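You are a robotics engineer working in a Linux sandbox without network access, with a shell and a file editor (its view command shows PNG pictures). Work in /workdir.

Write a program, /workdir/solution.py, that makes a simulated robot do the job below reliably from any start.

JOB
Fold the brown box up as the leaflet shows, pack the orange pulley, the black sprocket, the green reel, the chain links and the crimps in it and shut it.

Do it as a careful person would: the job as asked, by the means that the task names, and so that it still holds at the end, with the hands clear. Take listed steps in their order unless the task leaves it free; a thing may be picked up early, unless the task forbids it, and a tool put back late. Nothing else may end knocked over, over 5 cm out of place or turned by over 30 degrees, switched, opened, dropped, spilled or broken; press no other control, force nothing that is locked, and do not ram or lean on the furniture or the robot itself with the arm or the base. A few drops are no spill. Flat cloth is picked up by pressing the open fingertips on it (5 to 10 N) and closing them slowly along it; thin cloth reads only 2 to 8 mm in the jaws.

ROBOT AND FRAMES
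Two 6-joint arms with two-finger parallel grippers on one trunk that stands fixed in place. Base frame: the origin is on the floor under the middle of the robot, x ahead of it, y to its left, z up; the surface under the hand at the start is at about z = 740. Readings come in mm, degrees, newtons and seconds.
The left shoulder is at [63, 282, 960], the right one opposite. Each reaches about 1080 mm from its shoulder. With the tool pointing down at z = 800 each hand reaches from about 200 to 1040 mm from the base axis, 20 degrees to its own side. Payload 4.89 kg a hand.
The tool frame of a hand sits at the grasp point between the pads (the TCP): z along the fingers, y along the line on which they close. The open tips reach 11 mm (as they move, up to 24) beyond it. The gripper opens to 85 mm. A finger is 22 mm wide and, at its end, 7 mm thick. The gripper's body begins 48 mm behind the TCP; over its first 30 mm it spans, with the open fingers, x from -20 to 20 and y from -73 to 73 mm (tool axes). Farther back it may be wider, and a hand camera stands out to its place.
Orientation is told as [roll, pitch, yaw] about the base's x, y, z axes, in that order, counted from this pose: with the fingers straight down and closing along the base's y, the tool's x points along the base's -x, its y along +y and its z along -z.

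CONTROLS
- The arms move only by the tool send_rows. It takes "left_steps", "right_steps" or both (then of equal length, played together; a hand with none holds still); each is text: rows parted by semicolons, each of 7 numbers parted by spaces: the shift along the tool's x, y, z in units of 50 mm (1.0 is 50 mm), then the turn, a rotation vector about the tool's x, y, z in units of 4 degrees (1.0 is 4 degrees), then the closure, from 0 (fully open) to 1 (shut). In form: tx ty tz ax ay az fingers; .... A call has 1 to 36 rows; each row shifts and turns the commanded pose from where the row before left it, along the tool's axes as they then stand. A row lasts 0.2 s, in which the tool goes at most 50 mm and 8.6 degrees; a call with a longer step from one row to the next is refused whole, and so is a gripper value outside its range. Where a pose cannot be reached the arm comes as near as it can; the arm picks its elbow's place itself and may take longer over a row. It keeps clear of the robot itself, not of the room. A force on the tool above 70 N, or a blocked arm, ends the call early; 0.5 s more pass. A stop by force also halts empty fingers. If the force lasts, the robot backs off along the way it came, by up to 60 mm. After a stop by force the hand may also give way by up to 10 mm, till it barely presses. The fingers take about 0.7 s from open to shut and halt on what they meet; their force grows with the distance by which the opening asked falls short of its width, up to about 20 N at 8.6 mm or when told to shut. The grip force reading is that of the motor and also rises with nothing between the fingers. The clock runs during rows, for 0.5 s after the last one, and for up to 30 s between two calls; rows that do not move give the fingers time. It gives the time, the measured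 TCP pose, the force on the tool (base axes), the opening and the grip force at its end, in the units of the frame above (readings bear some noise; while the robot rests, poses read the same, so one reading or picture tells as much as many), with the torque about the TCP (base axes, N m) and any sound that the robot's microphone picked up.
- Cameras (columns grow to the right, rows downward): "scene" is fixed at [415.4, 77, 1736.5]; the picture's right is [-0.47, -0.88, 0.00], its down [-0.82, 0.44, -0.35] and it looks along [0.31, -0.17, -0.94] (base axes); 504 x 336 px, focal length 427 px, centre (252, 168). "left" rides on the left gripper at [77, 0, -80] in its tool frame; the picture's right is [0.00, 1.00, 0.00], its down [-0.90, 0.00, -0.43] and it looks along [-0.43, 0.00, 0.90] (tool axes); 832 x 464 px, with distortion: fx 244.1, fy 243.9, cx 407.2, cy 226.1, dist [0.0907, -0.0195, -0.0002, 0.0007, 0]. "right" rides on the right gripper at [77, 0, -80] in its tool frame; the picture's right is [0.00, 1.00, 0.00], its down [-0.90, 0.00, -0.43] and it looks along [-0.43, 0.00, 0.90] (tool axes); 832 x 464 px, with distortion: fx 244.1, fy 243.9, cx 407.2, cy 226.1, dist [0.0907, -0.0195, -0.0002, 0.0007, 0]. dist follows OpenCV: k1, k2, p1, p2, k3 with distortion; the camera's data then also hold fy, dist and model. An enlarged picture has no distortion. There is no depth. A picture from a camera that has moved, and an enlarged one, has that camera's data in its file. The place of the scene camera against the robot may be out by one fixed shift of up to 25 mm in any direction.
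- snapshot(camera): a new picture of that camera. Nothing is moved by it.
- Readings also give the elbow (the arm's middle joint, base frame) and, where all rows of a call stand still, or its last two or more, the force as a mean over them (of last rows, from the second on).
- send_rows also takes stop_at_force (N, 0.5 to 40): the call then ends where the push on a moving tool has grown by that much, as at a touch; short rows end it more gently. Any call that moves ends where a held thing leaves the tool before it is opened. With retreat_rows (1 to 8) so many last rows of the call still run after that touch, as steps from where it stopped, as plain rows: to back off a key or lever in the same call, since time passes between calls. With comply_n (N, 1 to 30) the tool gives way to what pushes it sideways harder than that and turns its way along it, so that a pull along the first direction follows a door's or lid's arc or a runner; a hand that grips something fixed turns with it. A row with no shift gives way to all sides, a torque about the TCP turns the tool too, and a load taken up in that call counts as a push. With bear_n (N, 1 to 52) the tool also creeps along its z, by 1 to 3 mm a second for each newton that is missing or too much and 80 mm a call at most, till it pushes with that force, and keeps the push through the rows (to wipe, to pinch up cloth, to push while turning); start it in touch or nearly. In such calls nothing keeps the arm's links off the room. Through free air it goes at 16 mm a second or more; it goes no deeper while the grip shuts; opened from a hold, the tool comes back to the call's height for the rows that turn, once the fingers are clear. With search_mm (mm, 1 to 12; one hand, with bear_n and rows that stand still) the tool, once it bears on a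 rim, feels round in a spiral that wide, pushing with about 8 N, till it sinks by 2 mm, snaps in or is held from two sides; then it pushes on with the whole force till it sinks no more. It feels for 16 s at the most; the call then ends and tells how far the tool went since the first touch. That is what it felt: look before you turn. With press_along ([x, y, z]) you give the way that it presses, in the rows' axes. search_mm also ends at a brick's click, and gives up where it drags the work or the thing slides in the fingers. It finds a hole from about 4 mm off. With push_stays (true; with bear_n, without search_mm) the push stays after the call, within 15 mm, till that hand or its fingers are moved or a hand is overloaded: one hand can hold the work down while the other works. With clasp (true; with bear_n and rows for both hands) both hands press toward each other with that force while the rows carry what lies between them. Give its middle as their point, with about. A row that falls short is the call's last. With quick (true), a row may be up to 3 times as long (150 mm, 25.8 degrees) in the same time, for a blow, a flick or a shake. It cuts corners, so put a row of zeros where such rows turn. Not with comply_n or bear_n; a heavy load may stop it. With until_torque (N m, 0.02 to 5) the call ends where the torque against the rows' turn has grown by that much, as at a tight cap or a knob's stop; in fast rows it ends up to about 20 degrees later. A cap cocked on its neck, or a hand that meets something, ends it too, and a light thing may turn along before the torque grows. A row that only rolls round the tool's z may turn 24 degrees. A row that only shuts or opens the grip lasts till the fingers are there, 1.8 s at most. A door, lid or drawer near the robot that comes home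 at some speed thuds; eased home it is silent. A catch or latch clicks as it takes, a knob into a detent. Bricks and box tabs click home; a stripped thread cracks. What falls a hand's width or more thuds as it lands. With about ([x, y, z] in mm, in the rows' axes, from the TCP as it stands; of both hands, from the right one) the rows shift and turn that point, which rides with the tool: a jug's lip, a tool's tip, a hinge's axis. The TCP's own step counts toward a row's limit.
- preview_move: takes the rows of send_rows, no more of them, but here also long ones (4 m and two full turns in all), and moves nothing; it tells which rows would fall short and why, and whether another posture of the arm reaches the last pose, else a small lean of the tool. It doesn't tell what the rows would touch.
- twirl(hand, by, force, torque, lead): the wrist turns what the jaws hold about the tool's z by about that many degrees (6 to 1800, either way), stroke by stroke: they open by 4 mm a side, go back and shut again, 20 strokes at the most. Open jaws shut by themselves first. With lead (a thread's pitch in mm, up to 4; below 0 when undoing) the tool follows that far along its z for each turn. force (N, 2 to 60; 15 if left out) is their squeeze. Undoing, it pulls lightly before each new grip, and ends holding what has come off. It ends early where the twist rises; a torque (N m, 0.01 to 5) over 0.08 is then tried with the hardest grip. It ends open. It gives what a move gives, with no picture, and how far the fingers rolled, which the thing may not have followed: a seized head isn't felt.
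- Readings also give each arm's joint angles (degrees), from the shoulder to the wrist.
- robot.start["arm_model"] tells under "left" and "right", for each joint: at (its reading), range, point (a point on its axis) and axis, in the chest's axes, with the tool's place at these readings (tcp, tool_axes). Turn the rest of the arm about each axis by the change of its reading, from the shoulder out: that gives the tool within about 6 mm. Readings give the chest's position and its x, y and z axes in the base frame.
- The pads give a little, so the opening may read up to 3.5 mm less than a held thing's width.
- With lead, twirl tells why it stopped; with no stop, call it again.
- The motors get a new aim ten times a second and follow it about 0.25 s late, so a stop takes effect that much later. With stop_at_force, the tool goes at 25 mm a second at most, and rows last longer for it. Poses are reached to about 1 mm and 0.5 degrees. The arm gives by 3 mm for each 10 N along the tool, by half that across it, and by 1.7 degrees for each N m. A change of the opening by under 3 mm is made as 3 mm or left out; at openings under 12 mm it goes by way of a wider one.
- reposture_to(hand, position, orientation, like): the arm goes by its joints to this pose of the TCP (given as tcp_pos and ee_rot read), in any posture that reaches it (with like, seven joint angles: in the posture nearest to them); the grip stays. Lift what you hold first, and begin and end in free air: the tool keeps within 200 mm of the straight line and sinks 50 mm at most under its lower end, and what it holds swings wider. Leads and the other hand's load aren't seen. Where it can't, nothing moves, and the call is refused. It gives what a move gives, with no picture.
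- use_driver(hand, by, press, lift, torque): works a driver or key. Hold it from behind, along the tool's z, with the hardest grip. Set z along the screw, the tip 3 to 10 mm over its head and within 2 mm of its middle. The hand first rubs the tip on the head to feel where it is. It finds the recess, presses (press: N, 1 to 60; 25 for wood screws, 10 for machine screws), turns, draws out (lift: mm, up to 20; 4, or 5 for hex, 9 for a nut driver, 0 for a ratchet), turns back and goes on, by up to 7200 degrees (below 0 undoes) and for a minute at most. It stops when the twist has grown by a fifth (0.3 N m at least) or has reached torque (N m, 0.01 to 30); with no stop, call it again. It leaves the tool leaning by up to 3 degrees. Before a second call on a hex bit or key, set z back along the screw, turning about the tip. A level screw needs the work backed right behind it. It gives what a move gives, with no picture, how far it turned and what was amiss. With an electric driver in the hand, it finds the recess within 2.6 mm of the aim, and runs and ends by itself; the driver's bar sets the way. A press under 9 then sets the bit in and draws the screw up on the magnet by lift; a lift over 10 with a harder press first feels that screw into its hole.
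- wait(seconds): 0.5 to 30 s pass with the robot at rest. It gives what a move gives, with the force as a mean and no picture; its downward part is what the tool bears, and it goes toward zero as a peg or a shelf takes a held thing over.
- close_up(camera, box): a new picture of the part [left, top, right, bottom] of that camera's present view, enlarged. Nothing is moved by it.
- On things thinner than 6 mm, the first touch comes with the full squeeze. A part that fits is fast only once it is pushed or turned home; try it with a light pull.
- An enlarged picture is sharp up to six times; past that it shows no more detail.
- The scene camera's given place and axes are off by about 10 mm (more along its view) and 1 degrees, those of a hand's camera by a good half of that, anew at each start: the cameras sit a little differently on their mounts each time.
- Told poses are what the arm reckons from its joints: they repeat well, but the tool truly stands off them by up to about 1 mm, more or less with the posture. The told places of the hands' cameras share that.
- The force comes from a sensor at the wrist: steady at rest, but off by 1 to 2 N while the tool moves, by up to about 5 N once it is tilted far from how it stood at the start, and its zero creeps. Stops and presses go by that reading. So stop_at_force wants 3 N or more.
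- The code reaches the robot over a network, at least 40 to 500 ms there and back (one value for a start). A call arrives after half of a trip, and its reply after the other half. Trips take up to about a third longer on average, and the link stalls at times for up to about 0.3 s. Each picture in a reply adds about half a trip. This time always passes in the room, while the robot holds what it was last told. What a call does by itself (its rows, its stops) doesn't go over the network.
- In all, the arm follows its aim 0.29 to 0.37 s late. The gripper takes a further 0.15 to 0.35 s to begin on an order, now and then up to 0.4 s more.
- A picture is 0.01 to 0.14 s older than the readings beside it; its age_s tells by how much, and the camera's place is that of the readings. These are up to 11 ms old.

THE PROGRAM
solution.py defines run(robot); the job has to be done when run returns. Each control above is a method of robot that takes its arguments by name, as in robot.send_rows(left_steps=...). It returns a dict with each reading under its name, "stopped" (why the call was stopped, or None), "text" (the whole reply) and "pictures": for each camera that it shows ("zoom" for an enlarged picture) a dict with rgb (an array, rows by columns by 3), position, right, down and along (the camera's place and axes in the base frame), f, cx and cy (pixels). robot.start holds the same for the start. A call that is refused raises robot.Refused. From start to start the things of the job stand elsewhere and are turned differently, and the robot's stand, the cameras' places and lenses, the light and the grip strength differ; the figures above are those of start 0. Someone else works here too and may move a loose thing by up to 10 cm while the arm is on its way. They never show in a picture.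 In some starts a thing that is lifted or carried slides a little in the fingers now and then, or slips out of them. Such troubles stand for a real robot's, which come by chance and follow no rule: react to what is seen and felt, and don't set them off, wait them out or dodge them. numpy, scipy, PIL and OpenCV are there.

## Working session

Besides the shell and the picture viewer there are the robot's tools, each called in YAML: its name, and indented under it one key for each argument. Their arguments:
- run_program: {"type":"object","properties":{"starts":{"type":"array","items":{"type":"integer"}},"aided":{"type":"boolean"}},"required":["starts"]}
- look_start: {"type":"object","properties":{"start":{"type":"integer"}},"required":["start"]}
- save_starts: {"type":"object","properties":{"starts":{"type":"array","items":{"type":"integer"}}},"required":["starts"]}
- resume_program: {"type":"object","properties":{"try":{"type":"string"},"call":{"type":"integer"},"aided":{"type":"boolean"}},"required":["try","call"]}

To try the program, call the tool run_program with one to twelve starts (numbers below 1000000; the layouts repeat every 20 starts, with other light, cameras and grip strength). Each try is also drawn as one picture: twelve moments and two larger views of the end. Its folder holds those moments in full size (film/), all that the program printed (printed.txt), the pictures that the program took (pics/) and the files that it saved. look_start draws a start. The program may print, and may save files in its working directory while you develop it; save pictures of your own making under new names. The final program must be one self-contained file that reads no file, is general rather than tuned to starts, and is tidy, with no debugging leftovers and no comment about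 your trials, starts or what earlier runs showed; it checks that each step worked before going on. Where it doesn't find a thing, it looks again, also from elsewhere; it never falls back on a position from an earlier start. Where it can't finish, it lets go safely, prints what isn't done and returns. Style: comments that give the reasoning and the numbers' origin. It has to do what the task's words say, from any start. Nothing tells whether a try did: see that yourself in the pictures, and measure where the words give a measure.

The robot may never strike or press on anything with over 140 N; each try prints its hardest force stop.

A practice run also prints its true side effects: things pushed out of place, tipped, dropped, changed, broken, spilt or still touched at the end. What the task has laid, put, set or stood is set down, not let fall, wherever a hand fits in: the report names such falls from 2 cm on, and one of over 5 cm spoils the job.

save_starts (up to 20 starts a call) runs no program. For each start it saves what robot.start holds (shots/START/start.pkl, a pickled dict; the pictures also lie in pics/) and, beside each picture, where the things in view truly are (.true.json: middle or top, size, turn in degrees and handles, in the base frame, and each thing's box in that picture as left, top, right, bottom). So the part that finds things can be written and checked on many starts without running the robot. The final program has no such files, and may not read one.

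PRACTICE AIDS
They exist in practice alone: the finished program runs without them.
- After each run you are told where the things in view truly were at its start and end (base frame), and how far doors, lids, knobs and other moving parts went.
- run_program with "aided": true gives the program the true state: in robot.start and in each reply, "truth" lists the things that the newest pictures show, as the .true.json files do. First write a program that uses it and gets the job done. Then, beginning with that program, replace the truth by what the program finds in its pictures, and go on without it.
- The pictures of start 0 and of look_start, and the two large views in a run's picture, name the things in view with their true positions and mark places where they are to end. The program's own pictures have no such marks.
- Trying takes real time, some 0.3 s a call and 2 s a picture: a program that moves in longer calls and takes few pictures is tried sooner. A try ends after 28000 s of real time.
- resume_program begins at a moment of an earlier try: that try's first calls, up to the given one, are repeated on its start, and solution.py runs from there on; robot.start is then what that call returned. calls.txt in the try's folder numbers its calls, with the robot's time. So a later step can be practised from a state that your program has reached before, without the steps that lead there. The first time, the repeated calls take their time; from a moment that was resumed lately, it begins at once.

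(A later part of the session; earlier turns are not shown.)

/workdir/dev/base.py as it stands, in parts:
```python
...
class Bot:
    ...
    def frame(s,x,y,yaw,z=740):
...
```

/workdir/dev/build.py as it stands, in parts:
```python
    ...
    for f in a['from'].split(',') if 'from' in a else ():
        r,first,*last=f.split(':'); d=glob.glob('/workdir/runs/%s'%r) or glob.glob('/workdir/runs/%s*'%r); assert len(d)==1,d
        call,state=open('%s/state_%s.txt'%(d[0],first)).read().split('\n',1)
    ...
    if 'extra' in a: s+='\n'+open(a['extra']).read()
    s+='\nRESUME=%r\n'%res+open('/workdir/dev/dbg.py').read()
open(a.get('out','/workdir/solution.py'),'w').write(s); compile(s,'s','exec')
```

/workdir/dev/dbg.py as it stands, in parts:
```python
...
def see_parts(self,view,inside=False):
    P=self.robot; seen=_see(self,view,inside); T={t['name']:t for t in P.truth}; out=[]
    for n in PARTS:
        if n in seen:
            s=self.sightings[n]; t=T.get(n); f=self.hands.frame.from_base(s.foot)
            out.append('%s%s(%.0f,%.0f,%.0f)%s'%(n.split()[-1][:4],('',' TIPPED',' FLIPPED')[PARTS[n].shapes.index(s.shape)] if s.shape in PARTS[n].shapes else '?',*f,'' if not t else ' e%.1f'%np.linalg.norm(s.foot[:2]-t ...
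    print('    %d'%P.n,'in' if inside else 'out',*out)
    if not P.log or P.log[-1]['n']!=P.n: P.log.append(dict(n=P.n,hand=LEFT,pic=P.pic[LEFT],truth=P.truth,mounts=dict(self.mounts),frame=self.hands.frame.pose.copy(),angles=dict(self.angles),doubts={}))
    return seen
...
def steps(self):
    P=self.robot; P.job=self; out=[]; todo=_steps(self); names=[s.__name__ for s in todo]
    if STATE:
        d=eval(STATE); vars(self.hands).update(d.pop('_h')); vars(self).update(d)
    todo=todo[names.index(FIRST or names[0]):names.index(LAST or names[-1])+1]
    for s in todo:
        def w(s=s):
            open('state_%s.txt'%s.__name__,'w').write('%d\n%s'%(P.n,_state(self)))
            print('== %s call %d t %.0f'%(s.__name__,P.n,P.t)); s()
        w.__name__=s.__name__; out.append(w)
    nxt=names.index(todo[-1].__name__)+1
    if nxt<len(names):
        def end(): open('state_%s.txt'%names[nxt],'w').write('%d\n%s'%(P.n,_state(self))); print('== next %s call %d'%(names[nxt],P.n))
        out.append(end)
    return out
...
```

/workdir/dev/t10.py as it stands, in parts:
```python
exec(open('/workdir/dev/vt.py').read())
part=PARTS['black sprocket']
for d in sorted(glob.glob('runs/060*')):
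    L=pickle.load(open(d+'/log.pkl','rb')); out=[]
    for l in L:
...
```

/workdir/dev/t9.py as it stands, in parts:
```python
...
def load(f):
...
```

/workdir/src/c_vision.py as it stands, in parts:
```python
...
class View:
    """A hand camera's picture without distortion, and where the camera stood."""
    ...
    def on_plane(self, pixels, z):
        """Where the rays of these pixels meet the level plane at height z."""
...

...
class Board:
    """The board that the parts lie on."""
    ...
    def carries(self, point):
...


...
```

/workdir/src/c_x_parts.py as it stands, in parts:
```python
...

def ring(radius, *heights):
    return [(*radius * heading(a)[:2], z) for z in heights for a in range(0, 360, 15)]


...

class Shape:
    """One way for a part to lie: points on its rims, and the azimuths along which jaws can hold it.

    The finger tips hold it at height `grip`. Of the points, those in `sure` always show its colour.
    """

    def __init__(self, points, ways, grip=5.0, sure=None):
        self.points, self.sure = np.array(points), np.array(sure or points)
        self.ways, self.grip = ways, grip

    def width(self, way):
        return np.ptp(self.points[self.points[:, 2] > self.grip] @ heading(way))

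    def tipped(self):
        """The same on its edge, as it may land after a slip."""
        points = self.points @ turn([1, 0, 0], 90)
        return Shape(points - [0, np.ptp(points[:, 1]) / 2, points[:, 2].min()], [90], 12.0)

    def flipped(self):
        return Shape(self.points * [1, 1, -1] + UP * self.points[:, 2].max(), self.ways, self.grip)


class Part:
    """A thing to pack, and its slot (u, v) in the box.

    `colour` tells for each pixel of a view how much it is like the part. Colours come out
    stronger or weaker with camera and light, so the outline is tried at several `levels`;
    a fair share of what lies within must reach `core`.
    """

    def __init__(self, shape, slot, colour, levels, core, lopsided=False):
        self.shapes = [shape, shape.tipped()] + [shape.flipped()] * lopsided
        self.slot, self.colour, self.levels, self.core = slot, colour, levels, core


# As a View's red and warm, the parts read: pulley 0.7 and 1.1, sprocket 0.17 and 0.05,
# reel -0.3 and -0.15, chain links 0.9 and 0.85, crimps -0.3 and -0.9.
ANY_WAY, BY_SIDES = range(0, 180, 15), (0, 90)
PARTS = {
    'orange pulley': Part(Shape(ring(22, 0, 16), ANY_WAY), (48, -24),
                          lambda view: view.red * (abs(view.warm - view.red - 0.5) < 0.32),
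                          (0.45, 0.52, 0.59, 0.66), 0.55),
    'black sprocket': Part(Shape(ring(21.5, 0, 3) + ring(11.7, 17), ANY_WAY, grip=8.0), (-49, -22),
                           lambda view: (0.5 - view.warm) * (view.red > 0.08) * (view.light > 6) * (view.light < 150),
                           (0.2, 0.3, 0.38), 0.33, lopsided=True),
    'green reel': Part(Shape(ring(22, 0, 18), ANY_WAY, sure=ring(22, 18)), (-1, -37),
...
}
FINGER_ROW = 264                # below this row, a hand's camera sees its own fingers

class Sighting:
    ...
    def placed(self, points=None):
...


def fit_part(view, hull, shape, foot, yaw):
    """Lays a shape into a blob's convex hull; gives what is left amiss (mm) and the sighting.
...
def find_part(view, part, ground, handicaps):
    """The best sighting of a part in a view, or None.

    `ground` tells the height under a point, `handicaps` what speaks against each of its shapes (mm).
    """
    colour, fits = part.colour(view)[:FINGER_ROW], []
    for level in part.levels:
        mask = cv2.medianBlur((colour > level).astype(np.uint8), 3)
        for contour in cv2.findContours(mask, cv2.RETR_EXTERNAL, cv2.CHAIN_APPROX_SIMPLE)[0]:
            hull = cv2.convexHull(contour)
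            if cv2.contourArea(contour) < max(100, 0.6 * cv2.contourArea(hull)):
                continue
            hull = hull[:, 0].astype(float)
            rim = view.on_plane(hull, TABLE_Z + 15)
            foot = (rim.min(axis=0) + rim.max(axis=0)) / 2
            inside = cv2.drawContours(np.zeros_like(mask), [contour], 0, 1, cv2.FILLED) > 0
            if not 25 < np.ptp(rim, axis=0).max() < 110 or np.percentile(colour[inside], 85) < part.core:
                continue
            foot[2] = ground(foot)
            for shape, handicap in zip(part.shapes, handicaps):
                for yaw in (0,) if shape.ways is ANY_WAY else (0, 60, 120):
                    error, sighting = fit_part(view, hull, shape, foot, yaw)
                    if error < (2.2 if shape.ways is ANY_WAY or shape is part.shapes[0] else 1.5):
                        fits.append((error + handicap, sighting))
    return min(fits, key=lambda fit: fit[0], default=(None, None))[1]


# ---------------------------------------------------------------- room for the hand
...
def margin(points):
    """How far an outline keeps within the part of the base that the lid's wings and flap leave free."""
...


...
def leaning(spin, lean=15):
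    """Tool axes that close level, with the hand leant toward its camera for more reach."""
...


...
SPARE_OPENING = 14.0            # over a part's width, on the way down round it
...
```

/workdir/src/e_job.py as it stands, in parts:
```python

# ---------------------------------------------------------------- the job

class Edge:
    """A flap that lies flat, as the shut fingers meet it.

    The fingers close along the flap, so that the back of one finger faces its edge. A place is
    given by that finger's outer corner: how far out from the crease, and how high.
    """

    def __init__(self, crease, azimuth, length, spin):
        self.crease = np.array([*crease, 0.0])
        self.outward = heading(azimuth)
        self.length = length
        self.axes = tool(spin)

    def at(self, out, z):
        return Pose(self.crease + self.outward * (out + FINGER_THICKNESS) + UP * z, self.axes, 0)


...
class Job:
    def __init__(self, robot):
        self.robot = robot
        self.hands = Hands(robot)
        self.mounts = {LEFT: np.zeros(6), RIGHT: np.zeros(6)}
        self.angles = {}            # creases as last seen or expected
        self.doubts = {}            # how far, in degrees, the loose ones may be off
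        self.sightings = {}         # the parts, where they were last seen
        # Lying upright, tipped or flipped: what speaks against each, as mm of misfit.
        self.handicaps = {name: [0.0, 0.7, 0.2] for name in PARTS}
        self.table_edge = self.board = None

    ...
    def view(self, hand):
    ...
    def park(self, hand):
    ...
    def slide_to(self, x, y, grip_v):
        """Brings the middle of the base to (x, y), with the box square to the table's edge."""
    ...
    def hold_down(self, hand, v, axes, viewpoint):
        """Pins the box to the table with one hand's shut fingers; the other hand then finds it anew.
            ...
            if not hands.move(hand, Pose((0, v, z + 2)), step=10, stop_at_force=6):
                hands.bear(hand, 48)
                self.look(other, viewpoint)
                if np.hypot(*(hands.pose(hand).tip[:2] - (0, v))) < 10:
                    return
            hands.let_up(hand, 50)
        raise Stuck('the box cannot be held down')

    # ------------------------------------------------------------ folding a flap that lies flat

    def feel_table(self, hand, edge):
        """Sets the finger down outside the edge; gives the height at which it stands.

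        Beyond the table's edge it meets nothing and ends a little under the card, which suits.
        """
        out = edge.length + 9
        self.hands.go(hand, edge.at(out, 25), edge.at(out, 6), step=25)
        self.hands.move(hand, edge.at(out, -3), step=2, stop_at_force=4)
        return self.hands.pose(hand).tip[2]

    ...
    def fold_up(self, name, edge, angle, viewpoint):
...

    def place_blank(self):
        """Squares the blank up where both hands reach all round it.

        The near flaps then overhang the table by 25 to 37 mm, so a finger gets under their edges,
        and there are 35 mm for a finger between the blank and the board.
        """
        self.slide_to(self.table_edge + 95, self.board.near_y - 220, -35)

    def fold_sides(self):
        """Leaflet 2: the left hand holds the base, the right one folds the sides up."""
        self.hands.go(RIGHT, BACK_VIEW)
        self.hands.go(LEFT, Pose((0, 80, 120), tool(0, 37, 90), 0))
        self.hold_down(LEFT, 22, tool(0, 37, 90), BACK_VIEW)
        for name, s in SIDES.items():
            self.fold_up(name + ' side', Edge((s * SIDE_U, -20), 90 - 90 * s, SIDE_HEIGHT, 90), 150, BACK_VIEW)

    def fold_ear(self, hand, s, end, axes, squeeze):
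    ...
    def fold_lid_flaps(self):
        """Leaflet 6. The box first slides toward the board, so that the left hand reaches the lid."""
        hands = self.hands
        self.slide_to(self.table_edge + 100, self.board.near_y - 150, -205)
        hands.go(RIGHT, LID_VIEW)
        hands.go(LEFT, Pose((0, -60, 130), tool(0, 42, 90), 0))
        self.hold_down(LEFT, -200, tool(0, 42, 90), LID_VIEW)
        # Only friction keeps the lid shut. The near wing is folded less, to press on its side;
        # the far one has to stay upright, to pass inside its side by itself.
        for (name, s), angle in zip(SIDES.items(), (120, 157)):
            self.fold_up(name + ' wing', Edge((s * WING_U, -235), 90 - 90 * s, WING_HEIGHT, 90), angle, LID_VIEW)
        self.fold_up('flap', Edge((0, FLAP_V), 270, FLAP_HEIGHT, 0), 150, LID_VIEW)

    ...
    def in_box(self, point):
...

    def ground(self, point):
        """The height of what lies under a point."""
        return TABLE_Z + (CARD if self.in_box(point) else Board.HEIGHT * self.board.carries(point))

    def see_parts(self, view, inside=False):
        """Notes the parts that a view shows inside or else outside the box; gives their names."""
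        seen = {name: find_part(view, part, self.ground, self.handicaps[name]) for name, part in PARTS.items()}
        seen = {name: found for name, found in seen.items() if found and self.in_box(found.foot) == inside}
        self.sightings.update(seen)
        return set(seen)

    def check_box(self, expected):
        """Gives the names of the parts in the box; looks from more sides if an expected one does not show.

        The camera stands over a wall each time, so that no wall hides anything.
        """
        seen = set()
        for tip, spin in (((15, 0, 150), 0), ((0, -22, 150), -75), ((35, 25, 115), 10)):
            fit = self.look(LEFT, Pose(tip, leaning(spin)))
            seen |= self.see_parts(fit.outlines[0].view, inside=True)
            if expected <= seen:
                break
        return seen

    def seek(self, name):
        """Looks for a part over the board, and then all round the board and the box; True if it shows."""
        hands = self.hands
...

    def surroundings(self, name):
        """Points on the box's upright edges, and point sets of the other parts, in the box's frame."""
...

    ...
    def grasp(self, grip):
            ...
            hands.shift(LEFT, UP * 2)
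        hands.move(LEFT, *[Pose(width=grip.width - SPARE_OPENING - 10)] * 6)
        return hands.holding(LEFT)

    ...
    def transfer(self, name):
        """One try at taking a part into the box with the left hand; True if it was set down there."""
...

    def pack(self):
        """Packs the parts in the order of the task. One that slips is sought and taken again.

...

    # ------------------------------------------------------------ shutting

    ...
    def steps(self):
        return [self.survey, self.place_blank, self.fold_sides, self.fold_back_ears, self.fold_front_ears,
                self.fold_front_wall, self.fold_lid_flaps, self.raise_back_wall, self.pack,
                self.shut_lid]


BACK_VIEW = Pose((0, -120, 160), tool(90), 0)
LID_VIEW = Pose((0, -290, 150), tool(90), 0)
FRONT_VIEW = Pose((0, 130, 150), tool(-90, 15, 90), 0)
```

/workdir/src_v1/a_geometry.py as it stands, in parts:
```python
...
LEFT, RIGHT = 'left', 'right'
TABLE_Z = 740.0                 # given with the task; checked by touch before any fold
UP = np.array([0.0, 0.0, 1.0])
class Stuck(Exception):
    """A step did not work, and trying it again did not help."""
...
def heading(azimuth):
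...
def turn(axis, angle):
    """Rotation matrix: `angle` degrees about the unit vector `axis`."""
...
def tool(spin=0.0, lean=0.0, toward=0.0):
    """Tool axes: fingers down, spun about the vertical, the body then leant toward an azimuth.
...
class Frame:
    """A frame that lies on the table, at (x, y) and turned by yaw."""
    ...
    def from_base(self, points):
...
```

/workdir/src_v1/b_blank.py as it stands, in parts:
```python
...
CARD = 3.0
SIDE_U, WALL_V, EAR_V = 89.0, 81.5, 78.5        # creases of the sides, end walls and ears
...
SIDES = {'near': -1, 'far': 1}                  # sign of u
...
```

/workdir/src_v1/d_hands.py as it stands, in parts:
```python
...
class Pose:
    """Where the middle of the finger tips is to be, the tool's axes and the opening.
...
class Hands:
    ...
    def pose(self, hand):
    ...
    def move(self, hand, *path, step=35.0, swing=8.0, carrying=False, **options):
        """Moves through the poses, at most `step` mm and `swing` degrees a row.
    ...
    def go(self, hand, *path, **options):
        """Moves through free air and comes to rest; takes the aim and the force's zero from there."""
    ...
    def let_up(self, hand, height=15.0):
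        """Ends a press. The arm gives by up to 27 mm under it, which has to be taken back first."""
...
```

```bash
cd /workdir && python3 - <<'E'
import re
p='src/c_x_parts.py'
s=open(p).read()
old=s[s.index('class Shape:'):s.index('# As a View')]
new='''class Shape:
    """One way for a part to lie: points on its rims, and the azimuths along which jaws can hold it.

    The finger tips hold it at height `grip`. Of the points, those in `sure` always show its colour.
    An outline counts as this shape if it fits to within `tolerance`.
    """

    def __init__(self, points, ways, grip=5.0, sure=None, tolerance=2.2):
        self.points, self.sure = np.array(points), np.array(sure or points)
        self.ways, self.grip, self.tolerance = ways, grip, tolerance

    def width(self, way):
        return np.ptp(self.points[self.points[:, 2] > self.grip] @ heading(way))

    def tumbled(self, angle):
        """The same rolled about its x axis, as it may land after a slip."""
        points = self.points @ turn([1, 0, 0], angle).T
        points -= [0, (points[:, 1].min() + points[:, 1].max()) / 2, points[:, 2].min()]
        if angle == 180:
            return Shape(points, self.ways, self.grip)
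        return Shape(points, [90 if angle == 90 else 0], 10.0, tolerance=1.5)


# Stands for a part that fits none of its shapes, as when it leans on something.
LUMP = Shape(ring(27, 0, 30), BY_SIDES + (45, 135), sure=ring(10, 12), tolerance=0.5)


class Part:
    """A thing to pack, and its slot (u, v) in the box. `rolls` are its other ways to lie.

    `colour` tells for each pixel of a view how much it is like the part. Colours come out
    stronger or weaker with camera and light, so the outline is tried at several `levels`;
    a fair share of what lies within must reach `core`.
    """

    def __init__(self, shape, slot, colour, levels, core, rolls=(90,)):
        self.shapes = [shape, *map(shape.tumbled, rolls), LUMP]
        self.slot, self.colour, self.levels, self.core = slot, colour, levels, core

    def handicaps(self):
        """What at first speaks against each of its shapes, as mm of misfit."""
        return [0.0, *(0.2 if shape.ways is ANY_WAY else 0.7 for shape in self.shapes[1:-1]), np.inf]


'''
s=s.replace(old,new)
s=s.replace("ANY_WAY, BY_SIDES = range(0, 180, 15), (0, 90)\n","")
s=s.replace("def ring(radius","ANY_WAY, BY_SIDES = range(0, 180, 15), (0, 90)\n\n\ndef ring(radius",1)
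s=s.replace("0.33, lopsided=True)","0.33, rolls=(123, 180))")
s=s.replace("FINGER_ROW = 264 ","FINGER_ROW = 246 ")
old=s[s.index("            hull = hull[:, 0].astype(float)"):s.index("    return min(fits")]
new='''            hull = hull[:, 0].astype(float)
            if hull.min() < 2 or (hull.max(axis=0) > np.subtract(mask.shape[::-1], 3)).any():
                continue            # cut off by the picture's edge
            rim = view.on_plane(hull, TABLE_Z + 15)
            foot = (rim.min(axis=0) + rim.max(axis=0)) / 2
            inside = cv2.drawContours(np.zeros_like(mask), [contour], 0, 1, cv2.FILLED) > 0
            if not 25 < np.ptp(rim, axis=0).max() < 110 or np.percentile(colour[inside], 85) < part.core:
                continue
            foot[2] = ground(foot)
            for shape, handicap in zip(part.shapes, handicaps):
                for yaw in (0,) if shape.ways is ANY_WAY or shape is LUMP else range(0, 360, 60):
                    error, sighting = fit_part(view, hull, shape, foot, yaw)
                    if error < shape.tolerance and np.isfinite(handicap):
                        fits.append((error + handicap, sighting))
'''
s=s.replace(old,new)
open(p,'w').write(s)
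E
cat > dev/t11.py <<'E'
"t11.py runs... : all parts in all logged left views, with and without the lump"
exec(open('/workdir/dev/vt.py').read())
from concurrent.futures import ProcessPoolExecutor
def one(d):
    L=pickle.load(open(d+'/log.pkl','rb')); out=[]
    for l in L:
        T={t['name']:t for t in l['truth']}
        if l['hand']!='left' or l['n']<230 or 'mounts' not in l: continue
        v=View('left',l['pic'],l['mounts']['left']); fr=Frame(*l['frame']); B=T.get('goods board'); o=[]
        def g(p):
            if (abs(fr.from_base(p)[:2])<(SIDE_U,WALL_V)).all(): return 743.
            return 750. if B and (abs(p[:2]-B['centre'][:2])<(125,75)).all() else 740.
        for n,part in PARTS.items():
            h=part.handicaps(); h[-1]=2.5
            s=find_part(v,part,g,h); t=T.get(n)
            if s:
                k=part.shapes.index(s.shape); e=np.linalg.norm(s.foot[:2]-t['centre'][:2]) if t else -1
                if k or e>4.5 or e<0 or t and t['tilt']>20: o.append('%s:%s e%.0f t%.0f @%s'%(n.split()[-1][:4],'L' if s.shape is LUMP else k,e,t['tilt'] if t else -1,fr.from_base(s.foot)[:2].round()))
            elif t and t['tilt']>20: o.append('%s missed t%.0f'%(n.split()[-1][:4],t['tilt']))
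        if o: out.append('  %d %s'%(l['n'],'; '.join(o)))
    return d+'\n'+'\n'.join(out)
ds=[d for a in sys.argv[1:] for d in sorted(glob.glob('runs/%s*'%a))]
with ProcessPoolExecutor(6) as ex:
    for r in ex.map(one,ds): print(r)
E
nproc; time python3 dev/t11.py 061 060
```

```text
2
runs/061_start30
  247 pull:0 e12 t0 @[ 39. 279.]; spro:0 e13 t0 @[ 82. 197.]
  258 spro:L e10 t0 @[ 72. 178.]
  265 spro:0 e12 t0 @[ 81. 199.]
  278 spro:1 e3 t122 @[-11. 115.]
  280 spro missed t122
  282 spro missed t122
  284 spro:1 e2 t122 @[-10. 118.]
  286 pull:L e270 t0 @[169. 220.]; spro missed t122; reel:L e10 t0 @[123. 261.]; link:L e6 t0 @[163. 185.]
  288 spro:1 e4 t122 @[-12. 118.]
  290 spro missed t122
  292 spro missed t122
  294 spro:1 e3 t122 @[-11. 118.]
  296 spro missed t122
  298 spro missed t122
  300 spro:1 e3 t122 @[-11. 118.]
  302 spro missed t122
  304 spro missed t122
  306 spro:1 e3 t122 @[-11. 118.]
  308 spro missed t122
  310 spro missed t122
  312 spro:1 e3 t122 @[-11. 118.]
  314 spro missed t122
runs/060_start21
  238 link:0 e8 t0 @[169. 188.]
  241 pull:0 e13 t0 @[ 37. 279.]; spro:0 e13 t0 @[ 80. 197.]
  252 spro:0 e18 t0 @[ 82. 203.]
  259 spro:0 e13 t0 @[ 80. 199.]
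  288 pull:L e16 t0 @[ 33. -21.]
  297 reel:L e18 t0 @[ 16. -47.]
  299 spro:L e203 t0 @[-92. 176.]
  306 spro:L e189 t0 @[-234.   16.]
  315 reel:L e16 t0 @[ 15. -44.]; link:L e5 t0 @[29. 26.]
  333 spro:L e321 t0 @[-365.   39.]; crim:L e10 t0 @[-39.  31.]
  351 crim:L e9 t0 @[-38.  32.]
  372 crim:L e15 t0 @[-44.  29.]
runs/060_start25
  238 spro:0 e21 t0 @[ 83. 205.]
  245 spro:0 e15 t0 @[ 82. 200.]
  283 reel:L e12 t0 @[ 11. -40.]
  285 spro:L e210 t0 @[-101.  181.]
  301 reel:L e13 t0 @[ 12. -40.]; link:L e5 t0 @[30. 25.]
  336 crim:0 e5 t0 @[-24.  31.]
runs/060_start28
  235 link:0 e8 t0 @[167. 190.]
  238 pull:0 e11 t0 @[ 31. 281.]; spro:0 e13 t0 @[ 76. 201.]
  249 spro:L e2 t0 @[ 71. 193.]
  256 spro:0 e13 t0 @[ 77. 202.]
  294 reel:L e17 t0 @[ 15. -45.]
  312 reel:L e17 t0 @[ 15. -45.]; link:L e7 t0 @[29. 26.]
  330 spro:0 e109 t0 @[-142.   34.]
runs/060_start29
  255 link:0 e8 t0 @[167. 190.]
  258 pull:L e5 t0 @[ 28. 264.]; spro:0 e12 t0 @[ 78. 198.]
  262 pull:L e15 t0 @[ 11. 230.]
  264 spro:0 e12 t0 @[ 79. 199.]
  279 spro:L e0 t0 @[ 71. 190.]
  286 spro:0 e13 t0 @[ 79. 200.]
  315 pull:L e17 t0 @[ 32. -23.]
  324 reel:L e18 t0 @[ 17. -45.]
  342 reel:L e18 t0 @[ 17. -44.]; link:L e6 t0 @[30. 26.]
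  360 spro:1 e117 t0 @[-109.   78.]
  379 spro:L e111 t0 @[-116.   64.]
runs/060_start30
  244 link:0 e9 t0 @[172. 186.]
  247 pull:0 e13 t0 @[ 40. 279.]; spro:0 e12 t0 @[ 82. 197.]
  258 spro:L e10 t0 @[ 72. 178.]
  265 spro:0 e13 t0 @[ 82. 199.]
  278 spro:0 e9 t180 @[ 15. 126.]
  280 spro:L e12 t180 @[ 24. 122.]
  282 spro missed t180
  284 spro:0 e7 t180 @[ 16. 117.]
  286 spro:2 e1 t180 @[ 12. 122.]; reel:0 e12 t0 @[134. 275.]
  291 spro:0 e9 t180 @[ 17. 130.]
  293 spro:L e12 t180 @[ 23. 122.]
  295 spro missed t180
  297 spro:0 e7 t180 @[ 15. 117.]
  299 spro:2 e1 t180 @[ 12. 122.]; reel:0 e13 t0 @[133. 276.]
  304 spro:0 e9 t180 @[ 17. 130.]
  306 spro:L e13 t180 @[ 25. 122.]
  308 spro missed t180
  310 spro:0 e7 t180 @[ 16. 117.]
  312 spro:2 e0 t180 @[ 12. 122.]; reel:0 e12 t0 @[134. 276.]
  317 spro:0 e9 t180 @[ 18. 130.]
  319 spro:L e12 t180 @[ 24. 123.]
  321 spro missed t180
  323 spro:0 e7 t180 @[ 16. 117.]
  325 spro:2 e1 t180 @[ 12. 122.]; reel:0 e13 t0 @[134. 275.]
  330 pull:0 e-1 t-1 @[ 49. -23.]; spro:0 e-1 t-1 @[ 16. 129.]
  332 pull:0 e-1 t-1 @[ 50. -22.]; spro:L e-1 t-1 @[ 23. 122.]; reel:0 e-1 t-1 @[125. 273.]; link:0 e-1 t-1 @[175. 189.]; crim:0 e-1 t-1 @[221. 273.]
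  334 pull:0 e-1 t-1 @[ 49. -22.]; reel:0 e-1 t-1 @[123. 276.]; link:0 e-1 t-1 @[170. 193.]; crim:0 e-1 t-1 @[218. 276.]
  336 pull:0 e-1 t-1 @[ 50. -22.]; spro:0 e-1 t-1 @[ 15. 117.]; reel:0 e-1 t-1 @[128. 273.]
runs/060_start34
  245 pull:L e142 t0 @[151. 183.]; link:0 e11 t0 @[175. 181.]
  248 pull:0 e9 t0 @[ 40. 277.]; spro:0 e12 t0 @[ 83. 196.]
  259 spro:L e15 t0 @[ 86. 201.]
  266 spro:0 e12 t0 @[ 85. 199.]
  295 pull:L e17 t0 @[ 34. -23.]
  313 spro:L e6 t0 @[-44. -21.]
  322 link:L e12 t0 @[38. 27.]
real	0m39.633s
user	1m17.154s
sys	0m0.961s
```

```bash
cd /workdir && python3 - <<'E'
p='src/c_x_parts.py'
s=open(p).read()
s=s.replace("""    `ground` tells the height under a point, `handicaps` what speaks against each of its shapes (mm).
""","""    `ground` tells the height under a point, or None where the part is not sought;
    `handicaps` tell what speaks against each of its shapes.
""")
s=s.replace("""            if not 25 < np.ptp(rim, axis=0).max() < 110 or np.percentile(colour[inside], 85) < part.core:
                continue
            foot[2] = ground(foot)
""","""            if (not 25 < np.ptp(rim, axis=0).max() < 110 or np.percentile(colour[inside], 85) < part.core
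                    or not ground(foot)):
                continue
            foot[2] = ground(foot)
""")
open(p,'w').write(s)
p='src/e_job.py'
s=open(p).read()
s=s.replace("""        # Lying upright, tipped or flipped: what speaks against each, as mm of misfit.
        self.handicaps = {name: [0.0, 0.7, 0.2] for name in PARTS}
""","""        self.handicaps = {name: part.handicaps() for name, part in PARTS.items()}
""")
old=s[s.index("    def ground(self, point):"):s.index("    def check_box(")]
new='''    def see_parts(self, view, inside=False):
        """Notes the parts that a view shows inside or else outside the box; gives their names."""
        def ground(point):
            if self.in_box(point) == inside and point[0] > self.table_edge:
                return TABLE_Z + (CARD if inside else Board.HEIGHT * self.board.carries(point))
            return None

        seen = {name: find_part(view, part, ground, self.handicaps[name]) for name, part in PARTS.items()}
        seen = {name: found for name, found in seen.items() if found}
        self.sightings.update(seen)
        return set(seen)

'''
s=s.replace(old,new)
old=s[s.index("    def seek(self, name):"):s.index("    def surroundings(")]
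new='''    def seek(self, name, first=0):
        """Looks for a part over the board, and all round the board and the box; True if it shows."""
        hands = self.hands
        board = hands.frame.from_base(self.board.frame.origin)
        stations = [(board + (-10, 0, 200), 0), (board + (-110, -50, 200), 0), (board + (20, -110, 200), -20),
                    (board + (40, 110, 200), 0), ((70, 60, 230), -45), ((-50, -30, 250), -70)]
        for tip, spin in stations[first:] + stations[:first]:
            hands.go(LEFT, Pose(tip, leaning(spin), 60))
            if name in self.see_parts(self.view(LEFT)):
                return True
        return False

'''
s=s.replace(old,new)
s=s.replace("hands.move(LEFT, *[Pose(width=grip.width - SPARE_OPENING - 10)] * 6)","hands.move(LEFT, *[Pose(width=0)] * 6)")
old=s[s.index("    def pack(self):"):s.index("    # ------------------------------------------------------------ shutting")]
new='''    def lies_clear(self, name):
        """False if a part that was set down in the box shows where the lid's wings or flap will come."""
        return (name not in self.check_box({name})
                or margin(self.hands.frame.from_base(self.sightings[name].placed())) > 0)

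    def pack_part(self, name):
        """Takes a part into the box. If it slips or was moved, it is sought and taken again."""
        for attempt in range(6):
            if attempt and name in self.check_box({name}) or self.seek(name, attempt):
                if self.transfer(name) and self.lies_clear(name):
                    return
            else:                   # it may lie askew: from now on, a lump of its colour will do
                self.handicaps[name][-1] = 2.5
        if name not in self.check_box({name}):
            raise Stuck('the %s does not get into the box' % name)

    def pack(self):
        """Packs the parts in the order of the task, and then counts them."""
        self.park(RIGHT)
        for name in PARTS:
            self.pack_part(name)
        # One that was felt to land in the box and shows nowhere outside is hidden by the others.
        for name in set(PARTS) - self.check_box(set(PARTS)):
            if self.seek(name):
                self.pack_part(name)

'''
s=s.replace(old,new)
open(p,'w').write(s)
p='dev/dbg.py'
s=open(p).read()
s=s.replace("('',' TIPPED',' FLIPPED')[PARTS[n].shapes.index(s.shape)] if s.shape in PARTS[n].shapes else '?'","(' LUMP' if s.shape is LUMP else ('',' TIPPED',' FLIPPED')[PARTS[n].shapes.index(s.shape)]) if s.shape in PARTS[n].shapes else '?'")
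s=s.replace("d=eval(STATE);","d=eval(STATE,globals(),{'inf':np.inf}); d.pop('handicaps',0);")
open(p,'w').write(s)
E
python3 dev/build.py from=060_start30:pack last=pack
```

```text
resume 060_start30 call 244
```

resume_program:
  try: "060_start30"
  call: 244
  aided: true

```text
start 30: the program ran to its end; ended at 825 s after 125 calls; force stops 0; side effects: none; picture: runs/068_start30/film.png
truly, at the start (base frame, mm): brown box middle [714.0, -189.0, 741.0], turned 161.0 degrees; orange pulley middle [665.0, 170.0, 758.0], turned -90.0 degrees; brown box inside top [713.0, -191.0, 743.0], turned 161.0 degrees; black sprocket middle [705.0, 90.0, 758.0], turned -90.0 degrees; green reel middle [750.0, 170.0, 759.0], turned -90.0 degrees; chain links middle [795.0, 90.0, 759.0], turned -90.0 degrees; crimps middle [840.0, 170.0, 759.0], turned -90.0 degrees; brown box right side middle [607.0, -151.0, 741.0], turned to 0.0 degrees (shut 90.0, open 0.0); brown box right back ear middle [572.0, -251.0, 741.0], turned to 0.0 degrees (shut 90.0, open 0.0); brown box right front ear middle [643.0, -50.0, 741.0], turned to -0.0 degrees (shut 90.0, open 0.0); brown box right lid wing middle [547.0, -352.0, 741.0], turned to 0.0 degrees (shut 90.0, open 0.0); brown box back wall middle [678.0, -289.0, 741.0], turned to -0.0 degrees (shut 90.0, open 0.0); brown box front wall middle [749.0, -89.0, 741.0], turned to -0.0 degrees (shut 90.0, open 0.0); brown box lid middle [645.0, -384.0, 741.0], turned to 0.0 degrees (shut 90.0, open 0.0); brown box wall top middle [758.0, -63.0, 741.0], turned to -0.0 degrees (shut 90.0, open 0.0); brown box inner wall middle [767.0, -38.0, 741.0], turned to 0.0 degrees (shut 90.0, open 0.0)
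truly, at the end (base frame, mm): brown box middle [633.0, -101.0, 741.0], turned -180.0 degrees; orange pulley middle [682.0, -125.0, 751.0], turned -90.0 degrees; brown box inside top [633.0, -103.0, 743.0], turned -180.0 degrees; black sprocket middle [582.0, -124.0, 751.0], turned -150.0 degrees; green reel middle [634.0, -140.0, 752.0], turned -105.0 degrees; chain links middle [660.0, -71.0, 752.0], turned -90.0 degrees; crimps middle [601.0, -71.0, 752.0], turned 30.0 degrees; brown box lid flap middle [634.0, -313.0, 898.0], turned to 83.4 degrees (shut 90.0, open 0.0); brown box wall top middle [633.0, -22.0, 790.0], turned to 80.5 degrees (shut 90.0, open 0.0); brown box inner wall middle [633.0, -26.0, 767.0], turned to 98.5 degrees (shut 90.0, open 0.0); brown box right lid wing middle [541.0, -263.0, 842.0], turned to 63.1 degrees (shut 90.0, open 0.0); brown box left side middle [723.0, -101.0, 766.0], turned to 88.7 degrees (shut 90.0, open 0.0); brown box front wall middle [633.0, -19.0, 766.0], turned to 89.5 degrees (shut 90.0, open 0.0); brown box left back ear middle [696.0, -178.0, 766.0], turned to 92.3 degrees (shut 90.0, open 0.0); brown box left lid wing middle [719.0, -261.0, 843.0], turned to 86.1 degrees (shut 90.0, open 0.0); brown box right side middle [544.0, -101.0, 766.0], turned to 88.7 degrees (shut 90.0, open 0.0)
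truly, parts that move: brown box right side turns from 90 (shut) to 0 (open) degrees: 0 at the start, -0.4 to 139.5 on the way, 88.7 at the end; brown box right back ear turns from 90 (shut) to 0 (open) degrees: 0 at the start, -10.3 to 172 on the way, 92.2 at the end; brown box right front ear turns from 90 (shut) to 0 (open) degrees: -0 at the start, -10.3 to 165.5 on the way, 89.6 at the end; brown box right lid wing turns from 90 (shut) to 0 (open) degrees: 0 at the start, -1 to 108.3 on the way, 63.1 at the end; brown box back wall turns from 90 (shut) to 0 (open) degrees: -0 at the start, -0.1 to 42.4 on the way, 41.5 at the end; brown box front wall turns from 90 (shut) to 0 (open) degrees: -0 at the start, -0 to 90.6 on the way, 89.5 at the end; brown box lid turns from 90 (shut) to 0 (open) degrees: 0 at the start, -3.2 to 16.9 on the way, 4.2 at the end; brown box wall top turns from 90 (shut) to 0 (open) degrees: -0 at the start, -0 to 98.1 on the way, 80.5 at the end
 out link(166,190,10) e2.6 y1 crim(211,271,10) e2.3 y0
    329 out link(163,190,10) e0.6 y0 crim(209,264,10) e6.0 y-1
  337 l (76, 0) [ 632.7 -101.6    0.4] err [-0.3 -0.8  0.4] 
  344 l (148, 0) [ 632.5 -100.9    0.4] err [-0.5 -0.   0.4] 
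    344 in pull(49,-24,3) e0.6 spro FLIPPED(-51,-23,3) e0.7 reel(1,-38,3) e0.8 link(28,31,3) e1.2 y-2
    346 out crim(210,270,10) e1.4 y-1
    349 out crim(209,269,10) e0.7 y0
  357 l (116, 0) [ 633.1 -101.3    0.4] err [ 0.1 -0.3  0.4] nbe 86/92
  364 l (147, 0) [ 632.5 -101.2    0.4] err [-0.5 -0.3  0.4] 
    364 in pull(49,-24,3) e0.4 spro(-50,-24,3) e1.6 reel(1,-38,3) e0.6 link(29,31,3) e1.1 y-1 crim(-31,31,3) e0.8 y-1
  366 l (147, 0) [ 632.6 -101.1    0.3] err [-0.4 -0.2  0.3] 
    366 in pull(49,-24,3) e0.4 spro FLIPPED(-52,-23,3) e0.8 reel(1,-39,3) e0.6 link(28,31,3) e1.4 y-1 crim(-31,31,3) e1.0 y-0
== next shut_lid call 366
The box is folded, packed and shut.
  369 end [ 632.6 -101.1    0.3] err [-0.3 -0.3  0.4] 
calls 369 t 825.2 cpu 21
```

```bash
cd /workdir && head -42 runs/068_start30/printed.txt | cut -c1-200; python3 dev/build.py final && python3 -m pyflakes solution.py 2>&1 | head; wc solution.py
```

```text
== pack call 244 t 0
    247 out pull(35,268,10) e0.5 spro(74,187,10) e0.0 reel(119,267,10) e1.0 link(167,186,10) e2.3 y2 crim(211,267,10) e1.3 y-2
    250 out pull(34,268,10) e1.1
  258 l (62, 0) [632.8 -99.6   0.5] err [ 0.  -0.7  0. ] fs 89/89 fbe 95/92 ridge 82/80 bw 43/42 ffe 90/90 iw 97/98 fw 90/90 nbe 86/92 fw 85/86
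  265 l (148, 0) [632.2 -99.2   0.7] err [-0.7 -0.5  0.3] flap 85/83 nw 63/63 ns 89/89
    265 in pull(49,-25,3) e0.3
    267 out spro(75,189,10) e0.2 reel(120,268,10) e0.9 link(168,187,10) e2.6 y1 crim(212,268,10) e1.4 y-1
    270 out spro(76,189,10) e0.7
   > 276 ['transfer:1444', 'carry:1426'] stopped in row 9 (left hand): the held thing left the tool; the commanded pose is now the 
  280 l (143, 0) [ 632.7 -100.9    0.3] err [-0.3 -0.   0.3] 
    280 in pull(49,-24,3) e0.5
  282 l (117, 0) [ 632.7 -101.2    0.2] err [-0.3 -0.3  0.2] nbe 86/92
    282 in pull(48,-24,3) e0.9
  284 l (107, 0) [ 632.7 -100.7    0.3] err [-0.3  0.1  0.3] nfe 90/90
    284 in pull(48,-24,3) e1.2
    286 out spro(8,116,0) e5.9 reel(118,270,10) e1.2
    289 out spro FLIPPED(3,118,0) e1.1 reel(118,268,10) e2.3
  297 l (125, 0) [ 632.8 -102.2    0.2] err [-0.2 -1.2  0.2] nbe 86/92
  304 l (147, 0) [ 632.4 -101.2    0.4] err [-0.6 -0.4  0.4] 
    304 in pull(49,-24,3) e0.4 spro(-50,-24,3) e1.9
    306 out reel(119,271,10) e0.7 link(167,190,10) e3.2 y0 crim(211,271,10) e1.8 y-2
    309 out reel(119,271,10) e0.5
  317 l (108, 2) [ 633.2 -101.7    0.2] err [ 0.2 -0.7  0.2] nbe 86/92 lid 5/4
  324 l (146, 0) [ 632.6 -101.3    0.4] err [-0.4 -0.4  0.4] 
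    324 in pull(49,-24,3) e0.4 spro(-50,-24,3) e2.1 reel(1,-38,3) e0.4
    326 out link(166,190,10) e2.6 y1 crim(211,271,10) e2.3 y0
    329 out link(163,190,10) e0.6 y0 crim(209,264,10) e6.0 y-1
  337 l (76, 0) [ 632.7 -101.6    0.4] err [-0.3 -0.8  0.4] 
  344 l (148, 0) [ 632.5 -100.9    0.4] err [-0.5 -0.   0.4] 
    344 in pull(49,-24,3) e0.6 spro FLIPPED(-51,-23,3) e0.7 reel(1,-38,3) e0.8 link(28,31,3) e1.2 y-2
    346 out crim(210,270,10) e1.4 y-1
    349 out crim(209,269,10) e0.7 y0
  357 l (116, 0) [ 633.1 -101.3    0.4] err [ 0.1 -0.3  0.4] nbe 86/92
  364 l (147, 0) [ 632.5 -101.2    0.4] err [-0.5 -0.3  0.4] 
    364 in pull(49,-24,3) e0.4 spro(-50,-24,3) e1.6 reel(1,-38,3) e0.6 link(29,31,3) e1.1 y-1 crim(-31,31,3) e0.8 y-1
  366 l (147, 0) [ 632.6 -101.1    0.3] err [-0.4 -0.2  0.3] 
    366 in pull(49,-24,3) e0.4 spro FLIPPED(-52,-23,3) e0.8 reel(1,-39,3) e0.6 link(28,31,3) e1.4 y-1 crim(-31,31,3) e1.0 y-0
== next shut_lid call 366
The box is folded, packed and shut.
  369 end [ 632.6 -101.1    0.3] err [-0.3 -0.3  0.4] 
calls 369 t 825.2 cpu 21
                                                                                                                                                                                                        
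python3.13: No module named pyflakes
 1568  9346 76249 solution.py
```

```bash
cd /workdir && python3 - <<'E'
p='src/e_job.py'
s=open(p).read()
old=s[s.index("    # ------------------------------------------------------------ folding a flap that lies flat"):s.index("    def feel_table(")]
new='''    def pin_at(self, place, grip_v, hold_v, lean, viewpoint):
        """Slides the box to a place and has the left hand hold it there; again, if it is moved in between."""
        hands, axes = self.hands, tool(0, lean, 90)
        for _ in range(3):
            self.slide_to(*place, grip_v)
            hands.go(RIGHT, viewpoint)
            hands.go(LEFT, Pose((0, max(-60, hold_v + 58), 125), axes, 0))
            self.hold_down(LEFT, hold_v, axes, viewpoint)
            if np.linalg.norm(hands.frame.pose[:2] - place) < 20 and abs(hands.frame.pose[2]) < 8:
                return
            hands.let_up(LEFT, 100)
            self.park(LEFT)
        raise Stuck('the box does not stay at the working place')

'''+old
s=s.replace(old,new)
old=s[s.index("    def place_blank(self):"):s.index("        for name, s in SIDES.items():\n            self.fold_up(name + ' side'")]
new='''    def fold_sides(self):
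        """Leaflet 2: the left hand holds the base, the right one folds the sides up.

        At the working place both hands reach all round the blank. The near flaps overhang the table
        by 25 to 37 mm, so a finger gets under their edges, and 35 mm are left toward the board.
        """
        self.pin_at((self.table_edge + 95, self.board.near_y - 220), -35, 22, 37, BACK_VIEW)
'''
s=s.replace(old,new)
old=s[s.index("        hands = self.hands\n        self.slide_to(self.table_edge + 100"):s.index("        # Only friction keeps the lid shut.")]
new='''        self.pin_at((self.table_edge + 100, self.board.near_y - 150), -205, -200, 42, LID_VIEW)
'''
s=s.replace(old,new)
s=s.replace("self.survey, self.place_blank, self.fold_sides, self.fold_back_ears, self.fold_front_ears,\n                self.fold_front_wall, self.fold_lid_flaps, self.raise_back_wall, self.pack,\n                self.shut_lid]","self.survey, self.fold_sides, self.fold_back_ears, self.fold_front_ears, self.fold_front_wall,\n                self.fold_lid_flaps, self.raise_back_wall, self.pack, self.shut_lid]")
tail=s[s.index("\n\nBACK_VIEW = "):]
s=s.replace(tail,"")
s=s.replace("class Edge:",'''# From here a hand's camera sees the box's back half, its lid and its front half.
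BACK_VIEW = Pose((0, -120, 160), tool(90), 0)
LID_VIEW = Pose((0, -290, 150), tool(90), 0)
FRONT_VIEW = Pose((0, 130, 150), tool(-90, 15, 90), 0)


class Edge:''',1).replace("# ---------------------------------------------------------------- the job\n\n","# ---------------------------------------------------------------- the job\n\n")
open(p,'w').write(s)
p='src/a_geometry.py'
s=open(p).read()
s='''"""Folds a mailer box from its flat blank, packs five parts into it and shuts it.

The box is modelled as rigid panels on hinges. Fitting that model's outline to the hand cameras'
pictures tells where the box stands and at what angle each crease has come to rest; all moves are
planned in the box's own frame. One hand pins the card to the table while the other folds, in the
leaflet's order: sides, ears, front wall (rolled over the ears till its tabs click), the lid's wings
and flap, back wall. The left hand then packs the parts, and the right one tucks the lid in.

Lengths are in mm, angles in degrees and forces in newtons.
"""
'''+s
s=s.replace("# given with the task; checked by touch before any fold","# given with the task; felt for where a millimetre matters")
open(p,'w').write(s)
E
tail -5 src/e_job.py; python3 dev/build.py
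```

```text
                hands.let_up(hand, max(0.0, 160 - hands.pose(hand).tip[2]))

    def steps(self):
        return [self.survey, self.fold_sides, self.fold_back_ears, self.fold_front_ears, self.fold_front_wall,
                self.fold_lid_flaps, self.raise_back_wall, self.pack, self.shut_lid]
```

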